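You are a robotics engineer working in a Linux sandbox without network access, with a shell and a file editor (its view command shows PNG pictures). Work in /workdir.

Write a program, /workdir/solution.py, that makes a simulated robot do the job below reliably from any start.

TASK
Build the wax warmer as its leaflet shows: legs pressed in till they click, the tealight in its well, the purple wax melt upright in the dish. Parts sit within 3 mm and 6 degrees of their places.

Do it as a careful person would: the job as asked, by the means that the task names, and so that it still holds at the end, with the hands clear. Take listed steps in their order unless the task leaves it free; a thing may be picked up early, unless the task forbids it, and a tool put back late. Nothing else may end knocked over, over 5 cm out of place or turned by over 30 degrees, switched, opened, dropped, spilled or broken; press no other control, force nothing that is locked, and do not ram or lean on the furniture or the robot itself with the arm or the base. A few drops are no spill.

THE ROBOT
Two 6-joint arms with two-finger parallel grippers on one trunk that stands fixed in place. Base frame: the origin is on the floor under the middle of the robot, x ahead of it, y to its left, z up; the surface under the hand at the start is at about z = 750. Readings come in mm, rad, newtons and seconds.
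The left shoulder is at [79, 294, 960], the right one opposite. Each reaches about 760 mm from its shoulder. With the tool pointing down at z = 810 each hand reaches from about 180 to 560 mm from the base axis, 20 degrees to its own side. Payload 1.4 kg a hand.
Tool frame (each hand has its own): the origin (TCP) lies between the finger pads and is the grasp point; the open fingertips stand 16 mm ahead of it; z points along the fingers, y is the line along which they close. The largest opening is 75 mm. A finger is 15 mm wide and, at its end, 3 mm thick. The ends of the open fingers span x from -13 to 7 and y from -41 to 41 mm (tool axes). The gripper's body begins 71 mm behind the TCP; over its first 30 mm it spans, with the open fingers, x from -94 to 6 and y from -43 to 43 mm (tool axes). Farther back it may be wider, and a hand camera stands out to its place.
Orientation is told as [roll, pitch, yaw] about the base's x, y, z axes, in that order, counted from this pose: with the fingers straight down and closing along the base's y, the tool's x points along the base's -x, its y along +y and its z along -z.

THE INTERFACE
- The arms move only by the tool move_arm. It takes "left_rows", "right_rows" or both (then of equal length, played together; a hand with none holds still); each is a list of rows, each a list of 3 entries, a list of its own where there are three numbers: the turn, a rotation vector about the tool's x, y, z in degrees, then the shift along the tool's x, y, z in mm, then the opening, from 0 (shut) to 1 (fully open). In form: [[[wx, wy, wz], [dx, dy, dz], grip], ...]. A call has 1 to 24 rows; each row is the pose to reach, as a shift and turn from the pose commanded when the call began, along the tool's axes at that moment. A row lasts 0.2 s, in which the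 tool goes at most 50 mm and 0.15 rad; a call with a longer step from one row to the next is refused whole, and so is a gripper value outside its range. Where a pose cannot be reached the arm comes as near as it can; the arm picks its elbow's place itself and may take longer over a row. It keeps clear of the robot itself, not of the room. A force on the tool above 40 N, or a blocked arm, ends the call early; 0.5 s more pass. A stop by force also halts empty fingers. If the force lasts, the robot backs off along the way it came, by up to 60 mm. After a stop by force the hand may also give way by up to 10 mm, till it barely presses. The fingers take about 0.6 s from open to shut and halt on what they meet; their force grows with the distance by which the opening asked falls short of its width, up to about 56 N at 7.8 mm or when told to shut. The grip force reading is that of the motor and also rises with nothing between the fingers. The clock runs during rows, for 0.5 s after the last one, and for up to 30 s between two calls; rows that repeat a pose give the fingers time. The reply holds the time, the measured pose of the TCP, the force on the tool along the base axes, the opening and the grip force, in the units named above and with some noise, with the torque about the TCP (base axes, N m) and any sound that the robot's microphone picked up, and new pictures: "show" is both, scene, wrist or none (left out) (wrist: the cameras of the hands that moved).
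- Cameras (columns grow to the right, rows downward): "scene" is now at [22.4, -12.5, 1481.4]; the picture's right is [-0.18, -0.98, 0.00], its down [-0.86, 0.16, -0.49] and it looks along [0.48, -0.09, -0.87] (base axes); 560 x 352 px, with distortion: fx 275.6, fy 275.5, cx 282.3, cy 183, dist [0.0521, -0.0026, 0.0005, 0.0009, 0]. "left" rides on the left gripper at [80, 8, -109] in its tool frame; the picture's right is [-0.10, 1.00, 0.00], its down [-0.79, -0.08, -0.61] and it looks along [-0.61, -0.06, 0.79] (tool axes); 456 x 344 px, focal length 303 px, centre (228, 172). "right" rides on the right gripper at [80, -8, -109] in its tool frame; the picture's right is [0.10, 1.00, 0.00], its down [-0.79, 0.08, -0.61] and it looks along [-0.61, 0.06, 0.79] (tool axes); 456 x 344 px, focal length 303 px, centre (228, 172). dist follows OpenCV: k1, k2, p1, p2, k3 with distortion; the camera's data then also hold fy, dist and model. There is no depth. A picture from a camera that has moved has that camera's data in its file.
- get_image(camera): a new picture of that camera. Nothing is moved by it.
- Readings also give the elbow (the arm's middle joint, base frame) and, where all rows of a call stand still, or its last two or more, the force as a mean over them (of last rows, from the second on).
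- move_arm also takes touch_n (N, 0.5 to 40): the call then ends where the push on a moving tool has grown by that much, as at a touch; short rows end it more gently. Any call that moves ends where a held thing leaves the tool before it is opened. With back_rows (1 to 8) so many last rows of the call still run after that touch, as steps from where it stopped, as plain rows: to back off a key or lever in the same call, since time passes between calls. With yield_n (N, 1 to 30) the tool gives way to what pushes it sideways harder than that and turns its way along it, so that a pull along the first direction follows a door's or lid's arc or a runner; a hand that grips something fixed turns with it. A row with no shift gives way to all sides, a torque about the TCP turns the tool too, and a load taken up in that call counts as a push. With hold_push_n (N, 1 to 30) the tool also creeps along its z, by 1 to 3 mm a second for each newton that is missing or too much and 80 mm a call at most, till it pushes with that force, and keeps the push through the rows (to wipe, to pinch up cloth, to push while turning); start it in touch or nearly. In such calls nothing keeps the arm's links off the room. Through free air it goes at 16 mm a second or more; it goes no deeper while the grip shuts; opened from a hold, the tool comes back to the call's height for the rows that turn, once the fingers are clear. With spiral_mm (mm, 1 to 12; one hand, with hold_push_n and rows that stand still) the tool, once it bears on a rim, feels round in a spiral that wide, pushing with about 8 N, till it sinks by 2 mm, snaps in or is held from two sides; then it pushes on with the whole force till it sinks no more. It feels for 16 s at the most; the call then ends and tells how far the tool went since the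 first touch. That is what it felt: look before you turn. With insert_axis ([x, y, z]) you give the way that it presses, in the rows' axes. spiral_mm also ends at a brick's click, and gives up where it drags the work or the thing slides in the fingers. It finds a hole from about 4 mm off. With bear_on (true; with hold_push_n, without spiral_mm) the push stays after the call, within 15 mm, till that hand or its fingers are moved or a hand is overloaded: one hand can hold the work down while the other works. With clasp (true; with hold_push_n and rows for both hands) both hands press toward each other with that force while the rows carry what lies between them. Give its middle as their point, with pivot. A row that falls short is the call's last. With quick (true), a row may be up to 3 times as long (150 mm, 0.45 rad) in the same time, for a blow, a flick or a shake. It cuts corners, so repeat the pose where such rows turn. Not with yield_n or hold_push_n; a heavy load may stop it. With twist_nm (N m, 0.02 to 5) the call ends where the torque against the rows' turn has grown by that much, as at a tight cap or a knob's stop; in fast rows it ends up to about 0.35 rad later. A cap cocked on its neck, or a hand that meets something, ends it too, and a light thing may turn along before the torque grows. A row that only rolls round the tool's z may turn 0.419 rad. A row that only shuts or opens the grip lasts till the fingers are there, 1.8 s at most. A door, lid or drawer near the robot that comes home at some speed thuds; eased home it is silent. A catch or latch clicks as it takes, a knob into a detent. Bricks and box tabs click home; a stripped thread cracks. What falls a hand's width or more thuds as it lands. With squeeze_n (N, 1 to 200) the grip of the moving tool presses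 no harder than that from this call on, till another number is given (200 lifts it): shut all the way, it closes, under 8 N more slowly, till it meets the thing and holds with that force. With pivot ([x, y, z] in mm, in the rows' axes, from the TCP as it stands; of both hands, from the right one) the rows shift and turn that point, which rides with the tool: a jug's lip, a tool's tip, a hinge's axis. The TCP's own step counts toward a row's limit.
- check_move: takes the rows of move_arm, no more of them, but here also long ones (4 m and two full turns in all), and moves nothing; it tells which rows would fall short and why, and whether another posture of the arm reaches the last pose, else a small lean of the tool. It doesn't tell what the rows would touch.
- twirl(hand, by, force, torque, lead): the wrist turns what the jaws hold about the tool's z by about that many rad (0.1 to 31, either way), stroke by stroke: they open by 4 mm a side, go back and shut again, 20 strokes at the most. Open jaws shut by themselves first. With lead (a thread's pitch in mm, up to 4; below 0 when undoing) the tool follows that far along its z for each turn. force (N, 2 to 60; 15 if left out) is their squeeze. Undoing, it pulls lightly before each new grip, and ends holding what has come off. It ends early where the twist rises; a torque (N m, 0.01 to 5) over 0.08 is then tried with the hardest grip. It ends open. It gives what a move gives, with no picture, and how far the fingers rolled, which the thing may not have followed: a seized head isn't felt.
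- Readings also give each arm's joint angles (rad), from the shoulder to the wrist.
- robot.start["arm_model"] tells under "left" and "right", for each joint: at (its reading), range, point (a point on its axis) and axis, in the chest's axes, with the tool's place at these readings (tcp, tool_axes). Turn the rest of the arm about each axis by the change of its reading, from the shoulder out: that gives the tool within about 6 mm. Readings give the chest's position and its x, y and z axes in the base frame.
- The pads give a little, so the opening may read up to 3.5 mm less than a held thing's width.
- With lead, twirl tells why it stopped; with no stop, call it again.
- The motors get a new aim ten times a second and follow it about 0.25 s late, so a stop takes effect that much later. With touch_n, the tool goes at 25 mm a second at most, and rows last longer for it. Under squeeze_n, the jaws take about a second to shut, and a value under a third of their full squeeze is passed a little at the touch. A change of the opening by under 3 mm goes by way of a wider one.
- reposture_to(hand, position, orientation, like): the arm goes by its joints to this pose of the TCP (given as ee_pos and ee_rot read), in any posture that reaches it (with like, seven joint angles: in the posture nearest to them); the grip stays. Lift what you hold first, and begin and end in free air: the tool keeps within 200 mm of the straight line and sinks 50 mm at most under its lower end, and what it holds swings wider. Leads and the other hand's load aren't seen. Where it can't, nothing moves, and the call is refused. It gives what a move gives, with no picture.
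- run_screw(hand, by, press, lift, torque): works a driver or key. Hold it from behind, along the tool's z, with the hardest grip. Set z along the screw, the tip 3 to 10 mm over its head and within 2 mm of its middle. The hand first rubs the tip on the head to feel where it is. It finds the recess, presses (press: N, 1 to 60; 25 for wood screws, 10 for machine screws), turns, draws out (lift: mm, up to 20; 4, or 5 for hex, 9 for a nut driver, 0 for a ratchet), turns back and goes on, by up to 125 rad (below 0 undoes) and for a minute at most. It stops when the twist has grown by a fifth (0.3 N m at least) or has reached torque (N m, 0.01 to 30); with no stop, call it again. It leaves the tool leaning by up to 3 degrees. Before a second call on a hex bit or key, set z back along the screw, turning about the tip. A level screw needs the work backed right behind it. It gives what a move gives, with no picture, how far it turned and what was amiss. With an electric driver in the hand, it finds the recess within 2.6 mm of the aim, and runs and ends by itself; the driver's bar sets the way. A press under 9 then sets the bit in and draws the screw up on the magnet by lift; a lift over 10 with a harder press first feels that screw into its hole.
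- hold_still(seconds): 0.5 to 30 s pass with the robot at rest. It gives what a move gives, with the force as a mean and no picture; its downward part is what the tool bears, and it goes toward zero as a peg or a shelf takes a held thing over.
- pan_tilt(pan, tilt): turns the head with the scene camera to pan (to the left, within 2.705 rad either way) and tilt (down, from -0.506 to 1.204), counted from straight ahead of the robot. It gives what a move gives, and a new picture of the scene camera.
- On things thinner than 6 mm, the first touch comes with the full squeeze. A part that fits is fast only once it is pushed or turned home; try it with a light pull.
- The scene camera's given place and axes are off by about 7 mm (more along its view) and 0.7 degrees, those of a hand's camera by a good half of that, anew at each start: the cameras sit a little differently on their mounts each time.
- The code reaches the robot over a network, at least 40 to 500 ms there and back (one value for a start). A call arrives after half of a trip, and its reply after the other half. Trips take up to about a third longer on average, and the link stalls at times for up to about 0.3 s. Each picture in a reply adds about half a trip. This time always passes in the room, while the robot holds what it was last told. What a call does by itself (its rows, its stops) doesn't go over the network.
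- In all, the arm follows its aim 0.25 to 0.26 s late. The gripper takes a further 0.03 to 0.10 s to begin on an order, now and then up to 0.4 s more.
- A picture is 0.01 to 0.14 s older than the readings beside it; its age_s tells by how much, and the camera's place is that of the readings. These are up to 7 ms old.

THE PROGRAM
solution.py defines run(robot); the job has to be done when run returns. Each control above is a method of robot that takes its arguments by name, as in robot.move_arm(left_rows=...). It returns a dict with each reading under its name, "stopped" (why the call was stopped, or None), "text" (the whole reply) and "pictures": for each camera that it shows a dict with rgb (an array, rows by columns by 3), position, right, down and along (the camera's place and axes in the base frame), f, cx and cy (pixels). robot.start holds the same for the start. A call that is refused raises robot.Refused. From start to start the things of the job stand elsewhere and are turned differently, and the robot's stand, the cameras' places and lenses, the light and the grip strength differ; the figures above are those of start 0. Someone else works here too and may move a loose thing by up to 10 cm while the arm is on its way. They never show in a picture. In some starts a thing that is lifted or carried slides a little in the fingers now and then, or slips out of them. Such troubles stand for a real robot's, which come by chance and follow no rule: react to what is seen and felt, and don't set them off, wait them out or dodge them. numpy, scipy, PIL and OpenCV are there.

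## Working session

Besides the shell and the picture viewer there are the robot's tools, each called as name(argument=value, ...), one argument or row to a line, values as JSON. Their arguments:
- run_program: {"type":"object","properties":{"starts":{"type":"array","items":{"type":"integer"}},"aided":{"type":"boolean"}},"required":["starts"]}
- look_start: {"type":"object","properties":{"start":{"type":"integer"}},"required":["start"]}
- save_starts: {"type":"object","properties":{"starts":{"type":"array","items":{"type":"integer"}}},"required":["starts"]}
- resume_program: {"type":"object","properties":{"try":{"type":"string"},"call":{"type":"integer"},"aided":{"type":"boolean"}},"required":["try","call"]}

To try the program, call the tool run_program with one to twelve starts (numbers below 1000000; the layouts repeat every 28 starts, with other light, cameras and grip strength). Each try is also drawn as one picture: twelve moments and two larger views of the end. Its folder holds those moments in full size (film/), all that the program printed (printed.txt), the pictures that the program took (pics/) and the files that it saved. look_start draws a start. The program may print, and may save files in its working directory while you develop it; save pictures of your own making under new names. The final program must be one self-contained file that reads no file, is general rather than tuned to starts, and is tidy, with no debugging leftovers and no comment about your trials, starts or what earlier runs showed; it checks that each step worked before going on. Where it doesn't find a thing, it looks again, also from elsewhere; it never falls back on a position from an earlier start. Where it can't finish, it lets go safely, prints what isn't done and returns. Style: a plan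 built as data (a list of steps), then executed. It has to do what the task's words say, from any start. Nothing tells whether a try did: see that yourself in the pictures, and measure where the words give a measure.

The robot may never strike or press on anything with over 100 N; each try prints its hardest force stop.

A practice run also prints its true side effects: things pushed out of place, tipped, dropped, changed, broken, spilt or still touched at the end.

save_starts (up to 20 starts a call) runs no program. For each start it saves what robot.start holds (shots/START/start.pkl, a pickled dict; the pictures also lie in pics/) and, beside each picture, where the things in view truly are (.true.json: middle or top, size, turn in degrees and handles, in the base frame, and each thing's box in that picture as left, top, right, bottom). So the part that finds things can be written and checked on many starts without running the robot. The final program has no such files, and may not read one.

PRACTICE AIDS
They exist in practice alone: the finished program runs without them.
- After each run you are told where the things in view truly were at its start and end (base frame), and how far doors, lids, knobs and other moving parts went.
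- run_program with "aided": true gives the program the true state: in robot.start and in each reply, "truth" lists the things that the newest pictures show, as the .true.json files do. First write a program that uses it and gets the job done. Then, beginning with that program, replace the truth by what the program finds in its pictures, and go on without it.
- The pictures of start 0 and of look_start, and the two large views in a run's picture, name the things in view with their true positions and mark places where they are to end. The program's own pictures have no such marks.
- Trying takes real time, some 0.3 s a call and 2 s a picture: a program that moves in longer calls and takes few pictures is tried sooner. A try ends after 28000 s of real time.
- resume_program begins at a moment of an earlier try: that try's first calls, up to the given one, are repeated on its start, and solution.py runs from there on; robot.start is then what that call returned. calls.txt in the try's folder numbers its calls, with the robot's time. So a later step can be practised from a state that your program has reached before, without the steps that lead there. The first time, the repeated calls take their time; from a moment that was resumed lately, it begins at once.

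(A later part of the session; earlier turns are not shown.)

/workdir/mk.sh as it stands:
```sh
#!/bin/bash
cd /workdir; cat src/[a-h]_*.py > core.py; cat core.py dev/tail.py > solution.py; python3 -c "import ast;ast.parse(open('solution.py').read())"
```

```bash
cd /workdir && cat src/e_vision.py src/g_scene.py
```

```text
# ---------------------------------------------------------------- seeing

Outline = namedtuple('Outline', 'pixels normals tints sure curves motion')
RAY_STEPS = np.r_[np.arange(2.5, 30, 2.5), np.arange(30, 330, 4.0)]


def camera_pose(data):
    U, _, V = np.linalg.svd(np.array([data['right'], data['down'], data['along']], float).T)
    return frame(U @ V, data['position'])


def sample(image, pixels):
    flat = (pixels.reshape(len(pixels), -1, 2) - 0.5).astype(np.float32)
    values = cv2.remap(image, flat, None, cv2.INTER_CUBIC, borderMode=cv2.BORDER_REPLICATE)
    return values.reshape(pixels.shape[:-1] + image.shape[2:])


def response(change, level, tints):
    """How well colour changes across edges agree with the expected ones, whatever the light."""
    change = 140 * change / (level + 25)
    signed = (change * tints[:, None]).sum(-1)
    return np.where(tints.any(1)[:, None], signed, np.linalg.norm(change, axis=-1) / 1.7)


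def hidden(eye, points, solids, owner=None):
    """Which points have something between them and the eye."""
    rays = points[:, None] + RAY_STEPS[:, None] * unit(eye - points)[:, None]
    rays = np.where(RAY_STEPS[:, None] < np.linalg.norm(eye - points, axis=1)[:, None, None] - 35, rays, 1e4)
    blocked = np.zeros(len(points), bool)
    for solid in solids:
        if isinstance(solid, Arm):
            blocked |= (solid.distance(rays) < 1.5).any(1)
        elif solid.distance(rays[::4, ::4]).min() < 40:
            blocked |= (solid.distance(rays) < (-0.3 if solid is owner else 0.3)).any(1)
    return blocked


class Picture:
    """One picture, and the fitting of shapes to it."""

    def __init__(self, data, camera, solids):
        self.camera, self.belief, self.solids = camera, camera.belief, solids
        self.focal, self.centre = data['f'], np.array([data['cx'], data['cy']], float)
        rgb = np.ascontiguousarray(data['rgb'])
        if 'dist' in data:
            K = np.array([[data['f'], 0, data['cx']], [0, data.get('fy', data['f']), data['cy']], [0, 0, 1]])
            square = np.array([[data['f'], 0, data['cx']], [0, data['f'], data['cy']], [0, 0, 1]])
            rgb = cv2.undistort(rgb, K, np.array(data['dist'], float), None, square)
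        self.image = rgb.astype(np.float32)
        self.blurred = cv2.GaussianBlur(self.image, (0, 0), 1.3)
        self.size = np.array(rgb.shape[1::-1])
        self.random = np.random.default_rng(0)
        self.table_colour = None

    def project(self, points):
        """Pixels of points in the room, and whether they lie in the picture."""
        X = apply(invert(self.camera.pose()), points)
        pixels = self.focal * X[..., :2] / np.maximum(X[..., 2:], 1) + self.centre
        return pixels, (X[..., 2] > 40) & ((pixels > 4) & (pixels < self.size - 4)).all(-1)

    # outlines

    def outline(self, body, edges=None, spin=0.0, solids=None):
        """The visible edge points of a body, and how a twist of the body would move them."""
        T, camera = body.pose() @ frame(rz(spin)), self.camera.pose()
        eye = apply(invert(T), camera[:3, 3])
        edges = edges or body.edges(eye)
        traces = [edge.trace(eye, self.focal / np.linalg.norm(eye)) for edge in edges]
        curves = np.repeat(np.arange(len(edges)), [len(trace[0]) for trace in traces])
        points, tangents, inward = (np.vstack(part) for part in zip(*traces))
        points = apply(T, points)
        pixels, keep = self.project(points)
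        keep &= points[:, 2] > TABLE + 2.5
        if keep.any() and not isinstance(body, Arm):
            keep[keep] = ~hidden(camera[:3, 3], points[keep], self.solids if solids is None else solids, body)
        points, pixels, curves = points[keep], pixels[keep], curves[keep]
        depth = (points - camera[:3, 3]) @ camera[:3, 2]
        slopes = (self.focal * camera[:3, :2].T - (pixels - self.centre)[:, :, None] * camera[:3, 2])
        slopes /= depth[:, None, None]
        along, inside = (np.einsum('nij,nj->ni', slopes, v[keep] @ T[:3, :3].T) for v in (tangents, inward))
        normals = unit(along[:, ::-1] * [1, -1])
        normals *= np.sign((normals * inside).sum(1, keepdims=True))
        motion = np.concatenate([np.cross(points[:, None], slopes), slopes], 2)
        tints, sure = np.array([edge.tint for edge in edges], float), np.array([not edge.faint for edge in edges])
        return Outline(pixels, normals, tints[curves], sure[curves], curves, motion)

    def agreement(self, outline, shifts):
        """For each of some ways to shift the edge points, how much of the outline the picture shows there."""
        at, across = outline.pixels[:, None] + shifts, 2 * outline.normals[:, None]
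        inside, outside = sample(self.blurred, at + across), sample(self.blurred, at - across)
        strength = np.maximum(response(inside - outside, (inside + outside) / 2, outline.tints), 0)
        return np.average(strength / (strength + 14), 0, 0.3 + outline.sure)

    def best_shift(self, outline, spread):
        """Search the poses that the belief allows for the one which the picture shows."""
        values, vectors = np.linalg.eigh(spread)
        moves = outline.motion @ (vectors * np.sqrt(np.maximum(values, 0)))
        sway, best, scale = np.sqrt(np.square(moves).sum((1, 2)).mean()), np.zeros(6), 1.5
        while sway * scale > 2:
            trials = best + scale * self.random.standard_normal((int(np.clip(5 * (sway * scale) ** 2, 200, 4000)), 6))
            trials[0] = best
            score = self.agreement(outline, (moves @ trials.T).transpose(0, 2, 1))
            best, scale = trials[(score - 0.002 * np.square(trials).sum(1)).argmax()], scale / 3.5
        return moves @ best

    def find_edges(self, outline, pixels, reach):
        """Distance from each point to the edge nearest along its normal, and whether there is one."""
        steps = np.arange(-reach - 1.5, reach + 1.6, 0.5)
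        normals = outline.normals[:, None]
        at = pixels[:, None] + steps[:, None] * normals
        profile = sum(sample(self.image, at + side * normals[..., ::-1] * [1, -1]) for side in (-0.8, 0, 0.8)) / 3
        slope = response(profile[:, 4:] - profile[:, :-4], profile.mean(1, keepdims=True), outline.tints)
        steps = steps[3:-3]
        before, here, after = slope[:, :-2], slope[:, 1:-1], slope[:, 2:]
        peaks = np.where((here >= after) & (here > before), here * np.exp(-0.5 * (steps / reach) ** 2), 0)
        best = np.arange(len(peaks)), peaks.argmax(1)
        bend = np.minimum(before[best] - 2 * here[best] + after[best], -1e-6)
        return steps[best[1]] + np.clip(0.25 * (before[best] - after[best]) / bend, -0.25, 0.25), peaks[best] > 6

    def fit(self, body, search=True):
        """Correct the belief by a body's outline, if that fits.

        Returns how much speaks for it: less than 0 if it does not fit, 0 if too little of it is in view.
        """
        belief, prior = self.belief, self.belief.mean.copy()
        rounds = [(4, 1.0 * search), (2.5, 0), (2, 0)]        # reach in pixels, share of the doubt that is searched
        while rounds:
            (reach, doubt), outline = rounds.pop(0), self.outline(body)
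            if outline.sure.sum() < 9:
                belief.mean = prior
                return 0.0
            J = body.jacobian() - self.camera.jacobian()
            spread = J @ belief.cov @ J.T
            shift = self.best_shift(outline, doubt * spread)
            if doubt == 1 and abs(shift).max() > 15:
                rounds.insert(0, (4, 0.04))
            offsets, found = self.find_edges(outline, outline.pixels + shift, reach)
            H = np.einsum('ni,nij->nj', outline.normals, outline.motion)
            measured = offsets + (shift * outline.normals).sum(1) + H @ J @ (belief.mean - prior)
            same = outline.curves[:, None] == np.unique(outline.curves)
            trust = found * np.minimum(1, 16 / (same @ same.sum(0))) / 0.45 ** 2
            misses = offsets
            for scale in (reach / 2, reach / 3, reach / 4):
                weights = trust / (1 + (misses / scale) ** 2) ** 2
                shared = weights[:, None] * same          # each curve may be off as a whole by a part of a pixel
                W = np.diag(weights) - shared / (shared.sum(0) + 1 / 0.35 ** 2) @ shared.T
                gain = np.linalg.solve(np.eye(6) + H.T @ W @ H @ spread, H.T @ W)
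                pull = gain @ measured
                misses = measured - H @ spread @ pull
            belief.mean = prior + belief.cov @ J.T @ pull
        merit = outline.sure / np.sqrt(same @ same.sum(0)) @ ((found & (abs(misses) < 1.1)) - 0.55)
        if merit <= 0 or pull @ spread @ pull > max(30, 5 * merit):
            belief.mean = prior
            return np.clip(merit, -2, -0.5)
        cov = belief.cov - belief.cov @ J.T @ gain @ H @ J @ belief.cov
        belief.cov = (cov + cov.T) / 2
        return merit

    def fit_spin(self, body):
        """Turn a thing with three holes until they lie where the picture has them."""
        holes, spins = [edge for edge in body.shape.edges if edge.keyed], np.arange(-60, 60, 2) * DEG
        scores = np.zeros(len(spins))
        for i, spin in enumerate(spins):
            outline = self.outline(body, holes, spin, [s for s in self.solids if isinstance(s, Arm)])
            if len(outline.pixels) >= 16:
                scores[i] = self.agreement(outline, np.zeros((1, 1, 2)))[0]
        best = scores.argmax()
        rival = scores[abs(wrap(spins - spins[best], 120 * DEG)) > 14 * DEG].max()
        if scores[best] > 0.3 and scores[best] > 1.4 * rival:
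            body.attach(body.parent)
            body.local = body.local @ frame(rz(spins[best]))
            turn = np.eye(Belief.SIZE)
            turn[body.at, body.at] = adjoint(frame(rz(-spins[best])))
            self.belief.cov = turn @ self.belief.cov @ turn.T
            self.belief.reset(slice(body.at.start + 2, body.at.start + 3), [3 * DEG])
            self.fit(body)

    def track(self, body, search=True):
        fits = self.fit(body, search) > 0
        if fits and not body.spin_known():
            self.fit_spin(body)
        return fits

    # searching the table

    def colours(self, points):
        """log(R/G), log(B/G) and log(G) at points in the room; not a number where they are out of view."""
        pixels, inside = self.project(points)
        r, g, b = np.moveaxis(np.log(np.maximum(sample(self.image, pixels), 0) + 6), -1, 0)
        return np.where(inside[..., None], np.stack([r - g, b - g, g], -1), np.nan)

    def wall_behind(self, leaflet):
        """How far behind the leaflet's middle the wall stands: a dark line runs along it, just above its foot."""
        gaps = np.arange(104, 220, 2.0)
        grid = leaflet + np.stack(np.meshgrid(gaps, np.arange(240, 700, 5), [0], indexing='ij'), -1)[:, :, 0]
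        return gaps[np.median(np.nan_to_num(self.colours(grid)[..., 2], nan=9.0), 1).argmin()] - 11

    def covered(self, bodies, points):
        """Which points lie behind some of the given bodies."""
        cover = np.zeros(self.image.shape[:2], np.float32)
        for body in bodies:
            across, up = np.linspace(-1, 1, 61) * (body.shape.radius + 3), np.linspace(0, body.shape.height, 12)
            grid = np.stack(np.meshgrid(across, across, up), -1)
            corners = self.project(apply(body.pose(), grid[body.shape.distance(grid) < 4]))[0]
            cv2.fillConvexPoly(cover, cv2.convexHull(np.int32(np.clip(corners, -2000, 2000))), 1.0)
        return sample(cover, self.project(points)[0]) > 0.3

    def search(self, mark, area, alike=(), alone=True):
        """The few places in an area where a coloured patch fits best, each with how well, from 0 to 1.

        Known things of `alike` colour are left out; a patch that is `alone` has bare table round it.
        """
        cell = 3.0
        x, y = np.meshgrid(np.arange(100, 850, cell), np.arange(-800, 650, cell), indexing='ij')
        points = np.stack([x, y, np.full(x.shape, TABLE + mark.height)], -1)
        colours = self.colours(points)
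        if self.table_colour is None:
            middle = colours[(abs(x - 450) < 190) & (abs(y + 30) < 300) & (colours[..., 2] > 4.4)]
            self.table_colour = np.median(middle, 0) if len(middle) > 500 else np.array([0.06, -0.2, 5.1])
        colours = np.nan_to_num(colours - self.table_colour, nan=9.0)

        def share(name):
            low, high = np.array(COLOURS[name]).T
            inside = np.minimum(colours - low, high - colours) / [0.04, 0.05, 0.2]
            return np.clip(inside.min(-1) + 0.5, 0, 1).astype(np.float32)

        table = share('table')
        own = share(mark.colour) if mark.colour else (1 - table) * (colours[..., 2] < 9)
        covered = self.covered(alike, points)
        outside = ((points < area[0]) | (points > area[1]))[..., :2].any(-1)
        own[covered | (outside & bool(mark.colour))] = 0
        table[covered] = 0.5
        scores = []
        grid = np.stack(np.meshgrid(*[np.arange(-85, 86) * cell] * 2, [0], indexing='ij'), -1)[:, :, 0]
        for heading in mark.headings:
            u, v, _ = np.moveaxis(grid @ rz(heading), -1, 0)
            patch = mark.patch(u, v)
            gap = cv2.distanceTransform(np.uint8(~patch), cv2.DIST_L2, 5) * cell
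            around = (gap > 8) & (gap < 22) & (u < mark.back)
            window = np.ix_(*[abs(grid[..., i]).max(1 - i) <= abs(grid[gap < 22, i]).max() for i in (0, 1)])

            def mean(values, kernel):
                return cv2.filter2D(values, -1, np.float32(kernel[window] / kernel.sum()))

            bare = np.minimum(mean(table, around) / 0.35, 1) if alone else 1
            scores.append(mean(own, patch) * (1 - mean(own, around)) * bare)
        scores, places = np.array(scores) * ~outside, []
        for _ in range(3):
            heading, *at = np.unravel_index(scores.argmax(), scores.shape)
            place = np.r_[points[tuple(at)][:2], TABLE]
            places.append((scores.max(), frame(rz(mark.headings[heading]), place)))
            scores[:, np.hypot(x - place[0], y - place[1]) < 50] = 0
        return places


def weigh(pictures, body, guesses):
    """Keep that guess about a body which the pictures bear out best, and return how much speaks for it.

    `guesses` changes the belief for one guess after the other, and yields a head start for each.
    """
    before, best = body.save(), (-np.inf, 0.0, None)
    for favour in guesses:
        merit = sum(picture.fit(body) for picture in pictures)
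        if merit + favour > best[0]:
            best = (merit + favour, merit, body.save())
        body.restore(before)
    if best[1] > 0:
        body.restore(best[2])
    return best[1]


def shifts(body):
    """Guesses that a body is where it is believed, or has shifted a little in the fingers or on its support."""
    yield 1.0
    if isinstance(body.parent, Arm):
        swing = 0.1 if body.shape.grip.offset else 0.015
        for slide in np.arange(0, 0.4 * body.shape.height, 7):
            body.nudge(-slide * UP)
            body.loosen([0.015, 0.12, swing, 1.2, 0.2, 4], body.parent.grip_axes())
            yield -0.5
    else:
        turns = body.shape.keyed or body.shape is BLOCK or tilt_of(body.pose()) > 0.5
        sigma = [0.1, 0.1, 0, 4, 4, 4] if body.parent else [0, 0, 0.2 * turns, 10, 10, 0]
        body.loosen(sigma, frame(position=body.middle()))
        yield 0.0


# ---------------------------------------------------------------- the things on the table

SLOTS = [frame(position=(0, y, 11)) for y in (-50, 0, 50)]           # of the legs, in their block
FAINT_MATCH, SURE_MATCH = 1.7, 3.5


class Scene:
    """The things on the table, and the ways to find them."""

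    def __init__(self, robot):
        self.belief = belief = Belief()
        self.link = Link(robot, belief)
        self.arms = self.link.arms
        self.head = Body(belief, None, None, np.eye(4), [0.01, 0.01, 0.01, 6, 6, 8])
        self.ahead = self.gaze = tuple(robot.start['head pan, tilt'])
        self.untouched = [Body(belief, shape) for shape in (LEAFLET, BASE, BLOCK, RING, DISH, TEALIGHT, MELT)]
        self.leaflet, self.base, self.block, self.ring, self.dish, self.tealight, self.melt = self.untouched
        self.legs = [Body(belief, LEG, self.block, slot, [0.012, 0.012, 0, 1, 1, 0.4]) for slot in SLOTS]
        self.rest = Body(belief, REST, self.ring, frame(position=(0, 0, -14)))
        self.bodies = self.untouched + self.legs + [self.rest]
        self.wall_gap, self.in_doubt = 97.0, False

    def things(self):
        return [thing for thing in self.bodies if thing.known]

    def other(self, arm):
        return self.arms[1 - self.arms.index(arm)]

    def room(self, arm):
        return Room(arm, self.other(arm), self.things(), self.corner())

    def corner(self):
        """The foot of the wall behind the leaflet; it is taken to be nearer once an arm has touched something."""
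        if not self.leaflet.known:
            return np.array([2000, 0, TABLE])
        return self.leaflet.pose()[:3, 3] + [self.wall_gap - min(15 * sum(arm.bumps for arm in self.arms), 30), 0, 0]

    def table(self, beyond=30):
        """The corners of the table inside its wooden border, with a strip beyond the wall for what stands tall."""
        if not self.leaflet.known:
            return np.array([[0, -1000, 0], [1000, 1000, 0]])
        return self.corner() + [[-378, -230, 0], [beyond, 715, 0]]

    def edge_gap(self, points):
        """How far inside the table's edges some points lie, at the least."""
        low, high = self.table(0) + [[-17, -15, 0], [11, 20, 0]]
        return np.minimum(points - low, high - points)[..., :2].min()

    def disturb(self, part):
        """The part is no longer as it was laid out."""
        if part in self.untouched:
            self.untouched.remove(part)
        if self.rest.parent is part:
            self.rest.attach(None)

    # moving about

    def rise(self, arm, height):
        """Take a hand straight up, as far as it goes."""
        lifts = [above(arm, arm.pose(), share * height) for share in (0.25, 0.5, 1)]
        arm.fly([q for q in lifts if q is not None] or [arm.joints()], 15.0)

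    def travel(self, arm, goal):
        if goal is None:
            raise Mishap(f'the {arm.side} hand cannot reach that far')
        if abs(goal - arm.joints()).max() > 0.06:
            route = self.room(arm).route(goal)
            if not route:
                raise Mishap(f'the {arm.side} arm has no free way')
            arm.fly(route, 25.0 if arm.held else 38.0)

    def park(self):
        """Take both arms out of the view; one may have to wait for the other."""
        first, second = sorted(self.arms, key=lambda arm: arm.held is not None)
        for turn, arm in enumerate((first, second, first)):
            try:
                if abs(arm.park - arm.joints()).max() > 0.2:
                    self.travel(arm, tucked(arm, arm.joints()))
                    self.travel(arm, arm.park)
            except Mishap:
                if turn:
                    raise

    def face(self, arm, target, turn=0, pitch=-20, distance=220, must_see=()):
        """Bring a hand's camera to where it sees a point, if it can."""
        solids = [thing for thing in self.things() if not isinstance(thing.parent, Arm)]
        if arm.grip < 1:
            arm.set_opening(FULL_OPENING)
        route = self.room(arm).vantage(target, arm.heading_to(target) + turn, pitch * DEG, distance, solids, must_see)
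        if route:
            arm.fly(route)
        return bool(route)

    # looking

    def picture(self, arm=None):
        name = arm.side if arm else 'scene'
        data = self.link.call('get_image', camera=name)['pictures'][name]
        if not arm:
            self.head.local = camera_pose(data)
        return Picture(data, arm.camera if arm else self.head, self.things() + self.arms)

    def look(self, arms, focus=()):
        """Correct the belief by the hands' pictures. Returns them, and the things in `focus` that were missed."""
        self.link.call('hold_still', seconds=0.5)
        pictures = [self.picture(arm) for arm in arms]
        missed = [thing for thing in focus if weigh(pictures, thing, shifts(thing)) <= 0]
        for picture, thing in product(pictures, self.things()):
            if thing in focus and thing not in missed and not thing.spin_known():
                picture.fit_spin(thing)
            elif thing not in focus and thing not in (self.leaflet, self.rest):
                picture.track(thing)
        return pictures, missed

    def expect(self, arms, *things, excused=None):
        for thing in self.look(arms, things)[1]:
            if thing is not excused:
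                self.in_doubt |= not isinstance(thing.parent, Arm)
                if isinstance(thing.parent, Arm):
                    thing.loosen([0.03, 0.2, 0.03, 3, 0.3, 5], thing.parent.grip_axes())
                raise Mishap(f'the {thing.shape.name} is not where it was')

    def views(self):
        """Pictures of the table: straight ahead first, then from elsewhere."""
        for turn, nod in ((0, 0), (0.35, 0.1), (-0.35, 0.1), (0, -0.15)):
            self.park()
            gaze = (self.ahead[0] + turn, min(self.ahead[1] + nod, 1.2))
            if gaze != self.gaze:
                self.link.call('pan_tilt', pan=gaze[0], tilt=gaze[1])
                self.head.loosen([0.003, 0.003, 0.003, 1, 1, 1])
                self.gaze = gaze
            yield self.picture()
        for arm, swing in product([arm for arm in self.arms if not arm.held], (0.0, 0.5)):
            self.park()
            self.travel(arm, np.r_[swing, arm.park[1:]])
            yield self.picture(arm)

    def survey(self, needed):
        """Find the things that are laid out, or see that they are still where they were."""
        missing, self.in_doubt = self.untouched, False
        for picture in self.views():
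            missing = [thing for thing in missing if not self.locate(picture, thing)]
            if not any(thing in missing for thing in needed):
                return
        raise Mishap('cannot find the ' + ', the '.join(t.shape.name for t in needed if t in missing))

    def locate(self, picture, thing):
        """Find a standing thing in a picture of the table; the leaflet comes first."""
        if thing.known and (thing is self.leaflet or picture.fit(thing) > 0):
            return True
        if not (self.leaflet.known or thing is self.leaflet):
            return False
        score, T = picture.search(thing.shape.mark, self.table(), [self.leaflet] * self.leaflet.known)[0]
        if score < 0.4:
            return False
        if thing.known:
            if np.linalg.norm((T - thing.pose())[:2, 3]) < 10:
                return True
            if thing.shape.keyed:
                T[:3, :3] = rz(yaw_of(thing.pose()))
            elif (T[:3, 0] @ thing.pose()[:3, 0]) < 0:
                T = T @ frame(rz(np.pi))
        spin = 1.0 if thing.shape.keyed else 0.06 if len(thing.shape.mark.headings) > 1 else 0
        sigma = [0.002, 0.002, spin, 15, 15, 6 if thing is self.ring and thing.known else 0.3]
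        thing.put(None, raised(T, 14 * (thing is self.ring)), sigma)
        picture.solids = self.things() + self.arms
        picture.track(thing, search=False)
        if thing is self.leaflet:
            self.wall_gap = picture.wall_behind(thing.pose()[:3, 3])
        return True

    def calibrate(self):
        """Learn each arm's errors from views of the base."""
        for arm in self.arms:
            for turn, pitch, distance in ((0, -15, 300), (30, -35, 260), (-30, -20, 240)):
                if self.face(arm, self.base.middle(), turn * DEG, pitch, distance) and self.look([arm], [self.base])[1]:
                    self.belief.reset(arm.offset, 1.6 * OFFSETS)
                    raise Mishap(f'the {arm.side} hand does not see the base')
                arm.berth = 0.0
            self.park()

    def inspect(self, thing):
        """Look at a thing with three holes from close by until it is known how they lie."""
        target = apply(thing.pose(), thing.shape.height * UP)
        arms = sorted(self.arms, key=lambda arm: abs(np.linalg.norm(target - arm.shoulder) - 420))
        for distance, arm in product((220, 190), arms):
            if not thing.spin_known() and not arm.held and self.face(arm, target, 0, -12, distance):
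                self.expect([arm], thing)
                self.park()
        if not thing.spin_known():
            raise Mishap(f'cannot see the holes of the {thing.shape.name}')

    # a part that has gone astray

    def find(self, part, homes):
        """Search for a part, in its homes (support, pose), where it was left and wherever it shows, and see how it lies."""
        spots, tried, last = [support.pose() @ seat for support, seat in homes], [], part.middle()
        if last[2] < TABLE + 35:
            spots.append(frame(rz(bearing_of(part.pose())), last))
        for picture in self.views():
            spots += self.sightings(picture, part)
            best = (FAINT_MATCH, None)
            for spot in sorted(spots, key=lambda spot: np.linalg.norm(spot[:2, 3] - last[:2])):
                if all(np.linalg.norm(spot - old) > 12 for old in tried):
                    tried.append(spot)
                    merit = self.identify(part, spot, homes)
                    if merit > SURE_MATCH:
                        return self.park()
                    part.lost, best = True, max(best, (merit, spot), key=lambda match: match[0])
            if best[1] is not None and self.identify(part, best[1], homes) > FAINT_MATCH:
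                return self.park()
            part.lost = True
        raise Mishap(f'cannot find the {part.shape.name}')

    def sightings(self, picture, part):
        """Where the part's colour or something unknown shows, on the table or on what the line of sight meets first."""
        mark, warm, things = part.shape.mark, (BLOCK, REST, LEG, TEALIGHT), self.things()
        alike = [thing for thing in things if thing is self.leaflet or (part.shape in warm and thing.shape in warm)]
        places = [T for score, T in picture.search(mark, self.table(120), alike, alone=False) if score > 0.25]
        places += [T for score, T in picture.search(mark._replace(colour=None), self.table(-25), things) if score > 0.3]
        spots = []
        for T in places[:4]:
            point = T[:3, 3] + mark.height * UP
            ray = point + np.arange(160, -1, -2)[:, None] * unit(picture.camera.pose()[:3, 3] - point)
            met = np.min([thing.distance(ray) for thing in things if thing.shape is not LEG], 0) < 5
            point = ray[met.argmax()] if met.any() else point
            if point[0] < self.corner()[0] + 10:
                spots.append(frame(T[:3, :3], point))
        return spots

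    def identify(self, part, spot, homes):
        """Look at a spot from close by. Returns how much speaks for the part being there."""
        point = spot[:3, 3]
        self.park()
        arms = sorted(self.arms, key=lambda arm: np.linalg.norm(point - arm.shoulder))
        arms = [arm for arm in arms if self.face(arm, point, must_see=[point + 10 * UP])]
        pictures, others = self.look(arms)[0], self.things()
        for picture in pictures:
            picture.solids.append(part)
        merit = weigh(pictures, part, self.guesses(part, spot, homes))
        middle = part.middle()
        free = min(self.edge_gap(middle), *(thing.distance(middle) for thing in others if thing is not self.rest)) > 1
        return merit * (free and np.linalg.norm((middle - point)[:2]) < 60)

    def guesses(self, part, spot, homes):
        """The ways in which a part may lie near a spot: at home, flat on the table, or leaning on something."""
        shape, point = part.shape, spot[:3, 3]
        spin = [0, 0, 1.0 * shape.keyed, 0, 0, 0]
        for support, seat in homes:
            if np.linalg.norm((support.pose() @ seat - spot)[:2, 3]) < 70:
                part.put(support, raised(seat, 2), np.add(spin, [0.05, 0.05, 0, 2, 2, 3]))
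                yield 1.0
        turns = 2 if shape is LEG else 10
        for (rest, height), lean, turn in product(shape.rests, (None, 0, 18, -18), range(turns)):
            tilt = rest + (lean or 0)
            if 0 <= tilt <= 180 and (tilt % 180 or not turn) and (not lean or shape is LEG or rest == 0):
                middle = np.r_[point[:2], TABLE + height] if lean is None else point
                part.put(None, shape.lying(yaw_of(spot) + 2 * np.pi * turn / turns, tilt, middle), spin)
                heading = 0.5 * turns ** 0.5 / 7 * bool(tilt % 180)
                sigma = [0.005, 0.005, heading, 9, 9, 0.3] if lean is None else [0.12, 0.12, heading, 9, 9, 9]
                part.loosen(sigma, frame(position=middle))
                yield 1.0 if lean is None else 0.0
```

```bash
cd /workdir && cat dev/tail.py; ./mk.sh; grep -n "^INJECT\|^FORCE\|^SHIFT\|^RESUME" solution.py
```

```text
# ======== development hooks (not part of the final program)
import pickle, time, traceback, zlib
DBG = []; REC = []; DRAW = {}
def say(*a): DBG.append(' '.join(str(x) for x in a))
np.set_printoptions(suppress=True, precision=1, linewidth=200)
class Spy:
    def __init__(s, robot): s.r = robot; s.start = robot.start; s.Refused = robot.Refused; REC.append(('start', None, robot.start))
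    def __getattr__(s, name):
        def f(**kw):
            try: r = getattr(s.r, name)(**kw)
            except s.r.Refused as e:
                REC.append((name, kw, str(e))); say('REFUSED', name, e); raise
            REC.append((name, kw, r))
            extra = [x for x in r['text'].split('\n') if x and not x.startswith(('left_', 'right_', 'chest', 'head', 'time', 'left joints', 'right joints', 'picture', 'truth', 'stops so far', 'stopped in'))]
            if name == 'move_arm':
                side = 'left' if 'left_rows' in kw else 'right'
                say(f'  #{len(REC)-1} {side[0]} n{len(kw[side+"_rows"])} p', np.array(r[side+'_ee_pos']), 'F', np.round(r[side+'_force']).astype(int), 'w', r[side+'_gripper_width'], r['stopped'] or '', extra or '')
            elif extra and extra != ['taken']: say('  #', len(REC)-1, name, extra)
            return r
        return f
JOB = [None]; STEP = [None]; FOCUS = []; INR = [0]
def hook(cls, name, before=None, after=None):
    old = getattr(cls, name)
    def new(self, *a, **k):
        c = before(self, *a, **k) if before else None
        r = old(self, *a, **k)
        if after: after(self, r, c, *a, **k)
        return r
    setattr(cls, name, new)
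def nm(b): return b.side if isinstance(b, Arm) else b.shape.name
class Note:
    def __init__(s, p): s.n, s.name, s.log, s.marks = p.n, p.name, p.log, p.marks
    def __str__(s): return f'  pic #{s.n} {s.name} ' + ' '.join(s.log)
def _pic(self, r, c, *a, **k):
    self.n = len(REC)-1; self.name = a[1].parent.side[0] if a[1].parent else 's'; self.log = []; self.marks = []
    DBG.append(Note(self))
hook(Picture, '__init__', after=_pic)
def _snd(self, r, c, *a, **k):
    lag = self.command-self.reading
    if abs(lag).max() > 0.025: DBG[-1] = str(DBG[-1]) + ' lag ' + str(np.round(1000*lag).astype(int))
hook(Arm, 'send', after=_snd)
def _fit0(self, body, *a, **k):
    return invert(self.camera.pose()) @ body.pose()
def _fit(self, r, c, body, *a, **k):
    if not r or INR[0]: return
    o = self.outline(body)
    if len(o.pixels) < 5: return
    off, found = self.find_edges(o, o.pixels, 2)
    good = found & (abs(off) < 1.1); sure = o.sure; d = np.linalg.norm((invert(self.camera.pose()) @ body.pose() - c)[:3, 3])
    if not FOCUS or body in FOCUS: self.log.append(f'{nm(body)[:5]}{"" if r > 0 else "!"}({len(off)} {100*good[sure].mean() if sure.any() else 0:.0f} d{d:.1f})')
    self.marks.append((o.pixels, good, r > 0))
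hook(Picture, 'fit', _fit0, _fit)
_weigh = weigh
def weigh(pictures, body, guesses):
    cs = [_fit0(p, body) for p in pictures]; INR[0] = 1; lost = body.lost
    r = _weigh(pictures, body, guesses); INR[0] = 0
    for p, c in zip(pictures, cs): _fit(p, r or -1, c, body)
    if lost: say(f'  WEIGH {nm(body)} merit {r:.1f} middle', body.middle(), 'tilt %.0f' % (tilt_of(body.pose())/DEG), 'dir %.0f' % (np.arctan2(body.pose()[1, 2], body.pose()[0, 2])/DEG), 'on', body.parent and nm(body.parent), f'cpu {time.process_time():.0f}')
    return r
hook(Picture, 'search', after=lambda self, r, c, mark, *a, **k: self.log.append(f'[{mark.colour} {r[0][0]:.2f} {r[1][0]:.2f}]'))
for _n in ('survey', 'calibrate', 'pick', 'place', 'release', 'find', 'back_off'):
    hook(Job, _n, lambda self, *a, _n=_n, **k: say(_n, f'cpu {time.process_time():.0f}'))
hook(Job, 'identify', lambda self, part, spot, homes: say('identify at', spot[:3, 3], round(yaw_of(spot)/DEG)))
def _look(self, r, c, arms, focus=()):
    FOCUS.clear(); st = STEP[0]
    for th in focus:
        if st and th is st.part and (isinstance(th.parent, Arm) or th.parent is st.support):
            o = invert(self.seat_pose(st)) @ th.pose()
            say('  =', 'off', self.offset(st), 'tilt %.1f' % (tilt_of(o)/DEG), *(('yaw %.1f' % wrap(yaw_of(o)/DEG, 120),) if th is self.ring else ()), *(('in hand', th.relative()[:3, 3], '%.1f' % (np.arctan2(th.relative()[0, 2], -th.relative()[2, 2])/DEG)) if isinstance(th.parent, Arm) else ()))
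hook(Job, 'look', lambda self, arms, focus=(): FOCUS.__setitem__(slice(None), focus), after=_look)
def _nm(self, g, c, step):
    if g[0] is None: say('GRASP none'); return
    if g[1] is None: say('GRASP held', g[2].name, self.seat_pose(g[2])[:3, 3]); return
    H = step.part.pose() @ g[1]
    say('GRASP', g[2].name, g[0].side, 'pitch', round(np.arctan2(g[1][2, 0], -g[1][2, 2])/DEG * -1), 'h %.0f' % g[1][2, 3], 'head', round(heading_of(H)/DEG), 'q', np.round(g[0].inverse(H), 1), 'to', self.seat_pose(g[2])[:3, 3], f'cpu {time.process_time():.0f}')
hook(Job, 'next_move', after=_nm)
hook(Job, 'shove_plan', after=lambda self, r, c, part: say('GRASP shove', r[0].side, r[1][0][:3, 3], r[1][3][:3, 3], 'tilt %.0f head %.0f' % (180-tilt_of(r[1][0])/DEG, heading_of(r[1][0])/DEG), f'cpu {time.process_time():.0f}'))
hook(Job, 'place', lambda self, step, arm: STEP.__setitem__(0, step))
hook(Job, '__init__', lambda self, *a: JOB.__setitem__(0, self))
_mi = Mishap.__init__
def _m(self, *a): say('MISHAP', *a); _mi(self, *a)
Mishap.__init__ = _m
INJECT = []
def _tip(job, part, tilts):
    """Put a part on the table at the given tilts, one after the other, and forget where it is."""
    holds, pitches = hold_poses(part.shape.grip)
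    for tilt, middle in tilts:
        for attempt in range(4):
            try:
                if attempt: job.back_off()
                job.survey([job.base])
                homes = [(job.block, s) for s in job.vacant(job.block, SLOTS, part)] if part.shape is LEG else []
                if not part.known: job.find(part, homes)
                if isinstance(part.parent, Arm):
                    arm = part.parent; job.place(job.put_down(arm), arm); part.lost = True; job.find(part, homes)
                job.park(); job.inspect(part)
                spots = []
                for s in [st for sts in job.stops(part) for st in sts if st.support is None][:4]: spots.append(s.seat[:2, 3])
                moves = [Step('tip', part, None, part.shape.lying(h*DEG, tilt, [*sp, TABLE + middle]), 4, 0) for sp in spots[:3] for h in range(0, 360 if tilt else 1, 30)]
                picks = job.grasp_costs(part, part.pose(), holds, np.ones(len(holds), bool)); possible = np.isfinite(picks).any((0, 2, 3))
                totals = np.array([picks + job.grasp_costs(part, job.seat_pose(m), holds, possible).min(2)[:, :, None] for m in moves]).reshape(-1, 2, *holds.shape[:2])
                if not np.isfinite(totals).any(): say('INJECT impossible', nm(part), tilt); return
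                m, side, kind, spin = np.unravel_index(totals.argmin(), totals.shape)
                say('INJECT', nm(part), tilt, 'pitch', pitches[kind], side)
                job.pick(part, job.arms[side], holds[kind, spin]); job.place(moves[m], job.arms[side]); part.lost = True
                break
            except Mishap: pass
def _inject(self, r, c):
    while INJECT:
        name, tilts = INJECT.pop(0)
        part = self.legs[1] if name == 'leg' else getattr(self, name)
        _tip(self, part, tilts)
        if INJECT:
            try: self.find(part, [])
            except Mishap: pass
    say('INJECTED')
hook(Job, 'prepare', after=_inject)
SHIFT = {}
def _shift(self, step, arm):
    d = SHIFT.pop(len(self.mounted), None)
    if d is not None:
        say('INJECT base shift', d); self.base.local = frame(position=d) @ self.base.local
hook(Job, 'place', _shift)
_run = run
def finish():
    job = JOB[0]
    if job:
        for th in job.things(): say('END', nm(th), th.pose()[:3, 3], round(yaw_of(th.pose())/DEG), 'tilt %.1f' % (tilt_of(th.pose())/DEG))
    open('dbg.txt', 'w').write('\n'.join(str(x) for x in DBG) + '\n')
FORCE = []
_next = Job.next_move
def _forced(self, step):
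    if step.part.shape.name in FORCE and tilt_of(step.part.pose()) > 1 and step.part.parent is None:
        FORCE.remove(step.part.shape.name); return None, None, step
    return _next(self, step)
Job.next_move = _forced
RESUME = None
def _resume(robot):
    import copy
    start = dict(robot.start); start['pictures'] = {s: robot.get_image(camera=s)['pictures'][s] for s in ('left', 'right')}
    spy = Spy(robot); spy.start = start; REC[0] = ('start', None, start)
    job = Job(spy); count, name, last = RESUME; steps = job.plan()
    part = job.legs[0] if name == 'leg' else getattr(job, name)
    for b in [s.part for s in steps[:count]] + [part]:
        if b in job.untouched: job.untouched.remove(b)
    for arm in job.arms: Picture(start['pictures'][arm.side], arm.camera, []).fit(arm)
    job.persist(job.prepare); job.inspect(job.base)
    for s in steps[:count]:
        s = job.complete(s); s.part.put(s.support, s.seat, [0.01, 0.01, 0, .5, .5, .3]); job.mounted.append(s.part)
    if name == 'leg': part = min(job.legs, key=lambda l: np.linalg.norm(l.middle()[:2] - last[3:]))
    part.put(None, frame(position=last[:3]), np.zeros(6)); part.lost = True
    job.plan = lambda: steps[count:count + 1]; job.prepare = lambda: None
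    job.build()
def run(robot):
    try: _resume(robot) if RESUME else _run(Spy(robot))
    except Exception:
        say(traceback.format_exc()); print(traceback.format_exc()[-90:])
    finish()
    for name, kw, r in REC:
        if isinstance(r, dict):
            for c in r['pictures'].values():
                if not isinstance(c['rgb'], bytes): c['rgb'] = cv2.imencode('.png', np.ascontiguousarray(c['rgb']))[1].tobytes()
    pickle.dump((REC, [(n.n, n.name, n.marks) for n in DBG if isinstance(n, Note)]), open('rec.pkl', 'wb'))
1962:INJECT = []
1997:SHIFT = {}
2009:FORCE = []
2016:RESUME = None
```

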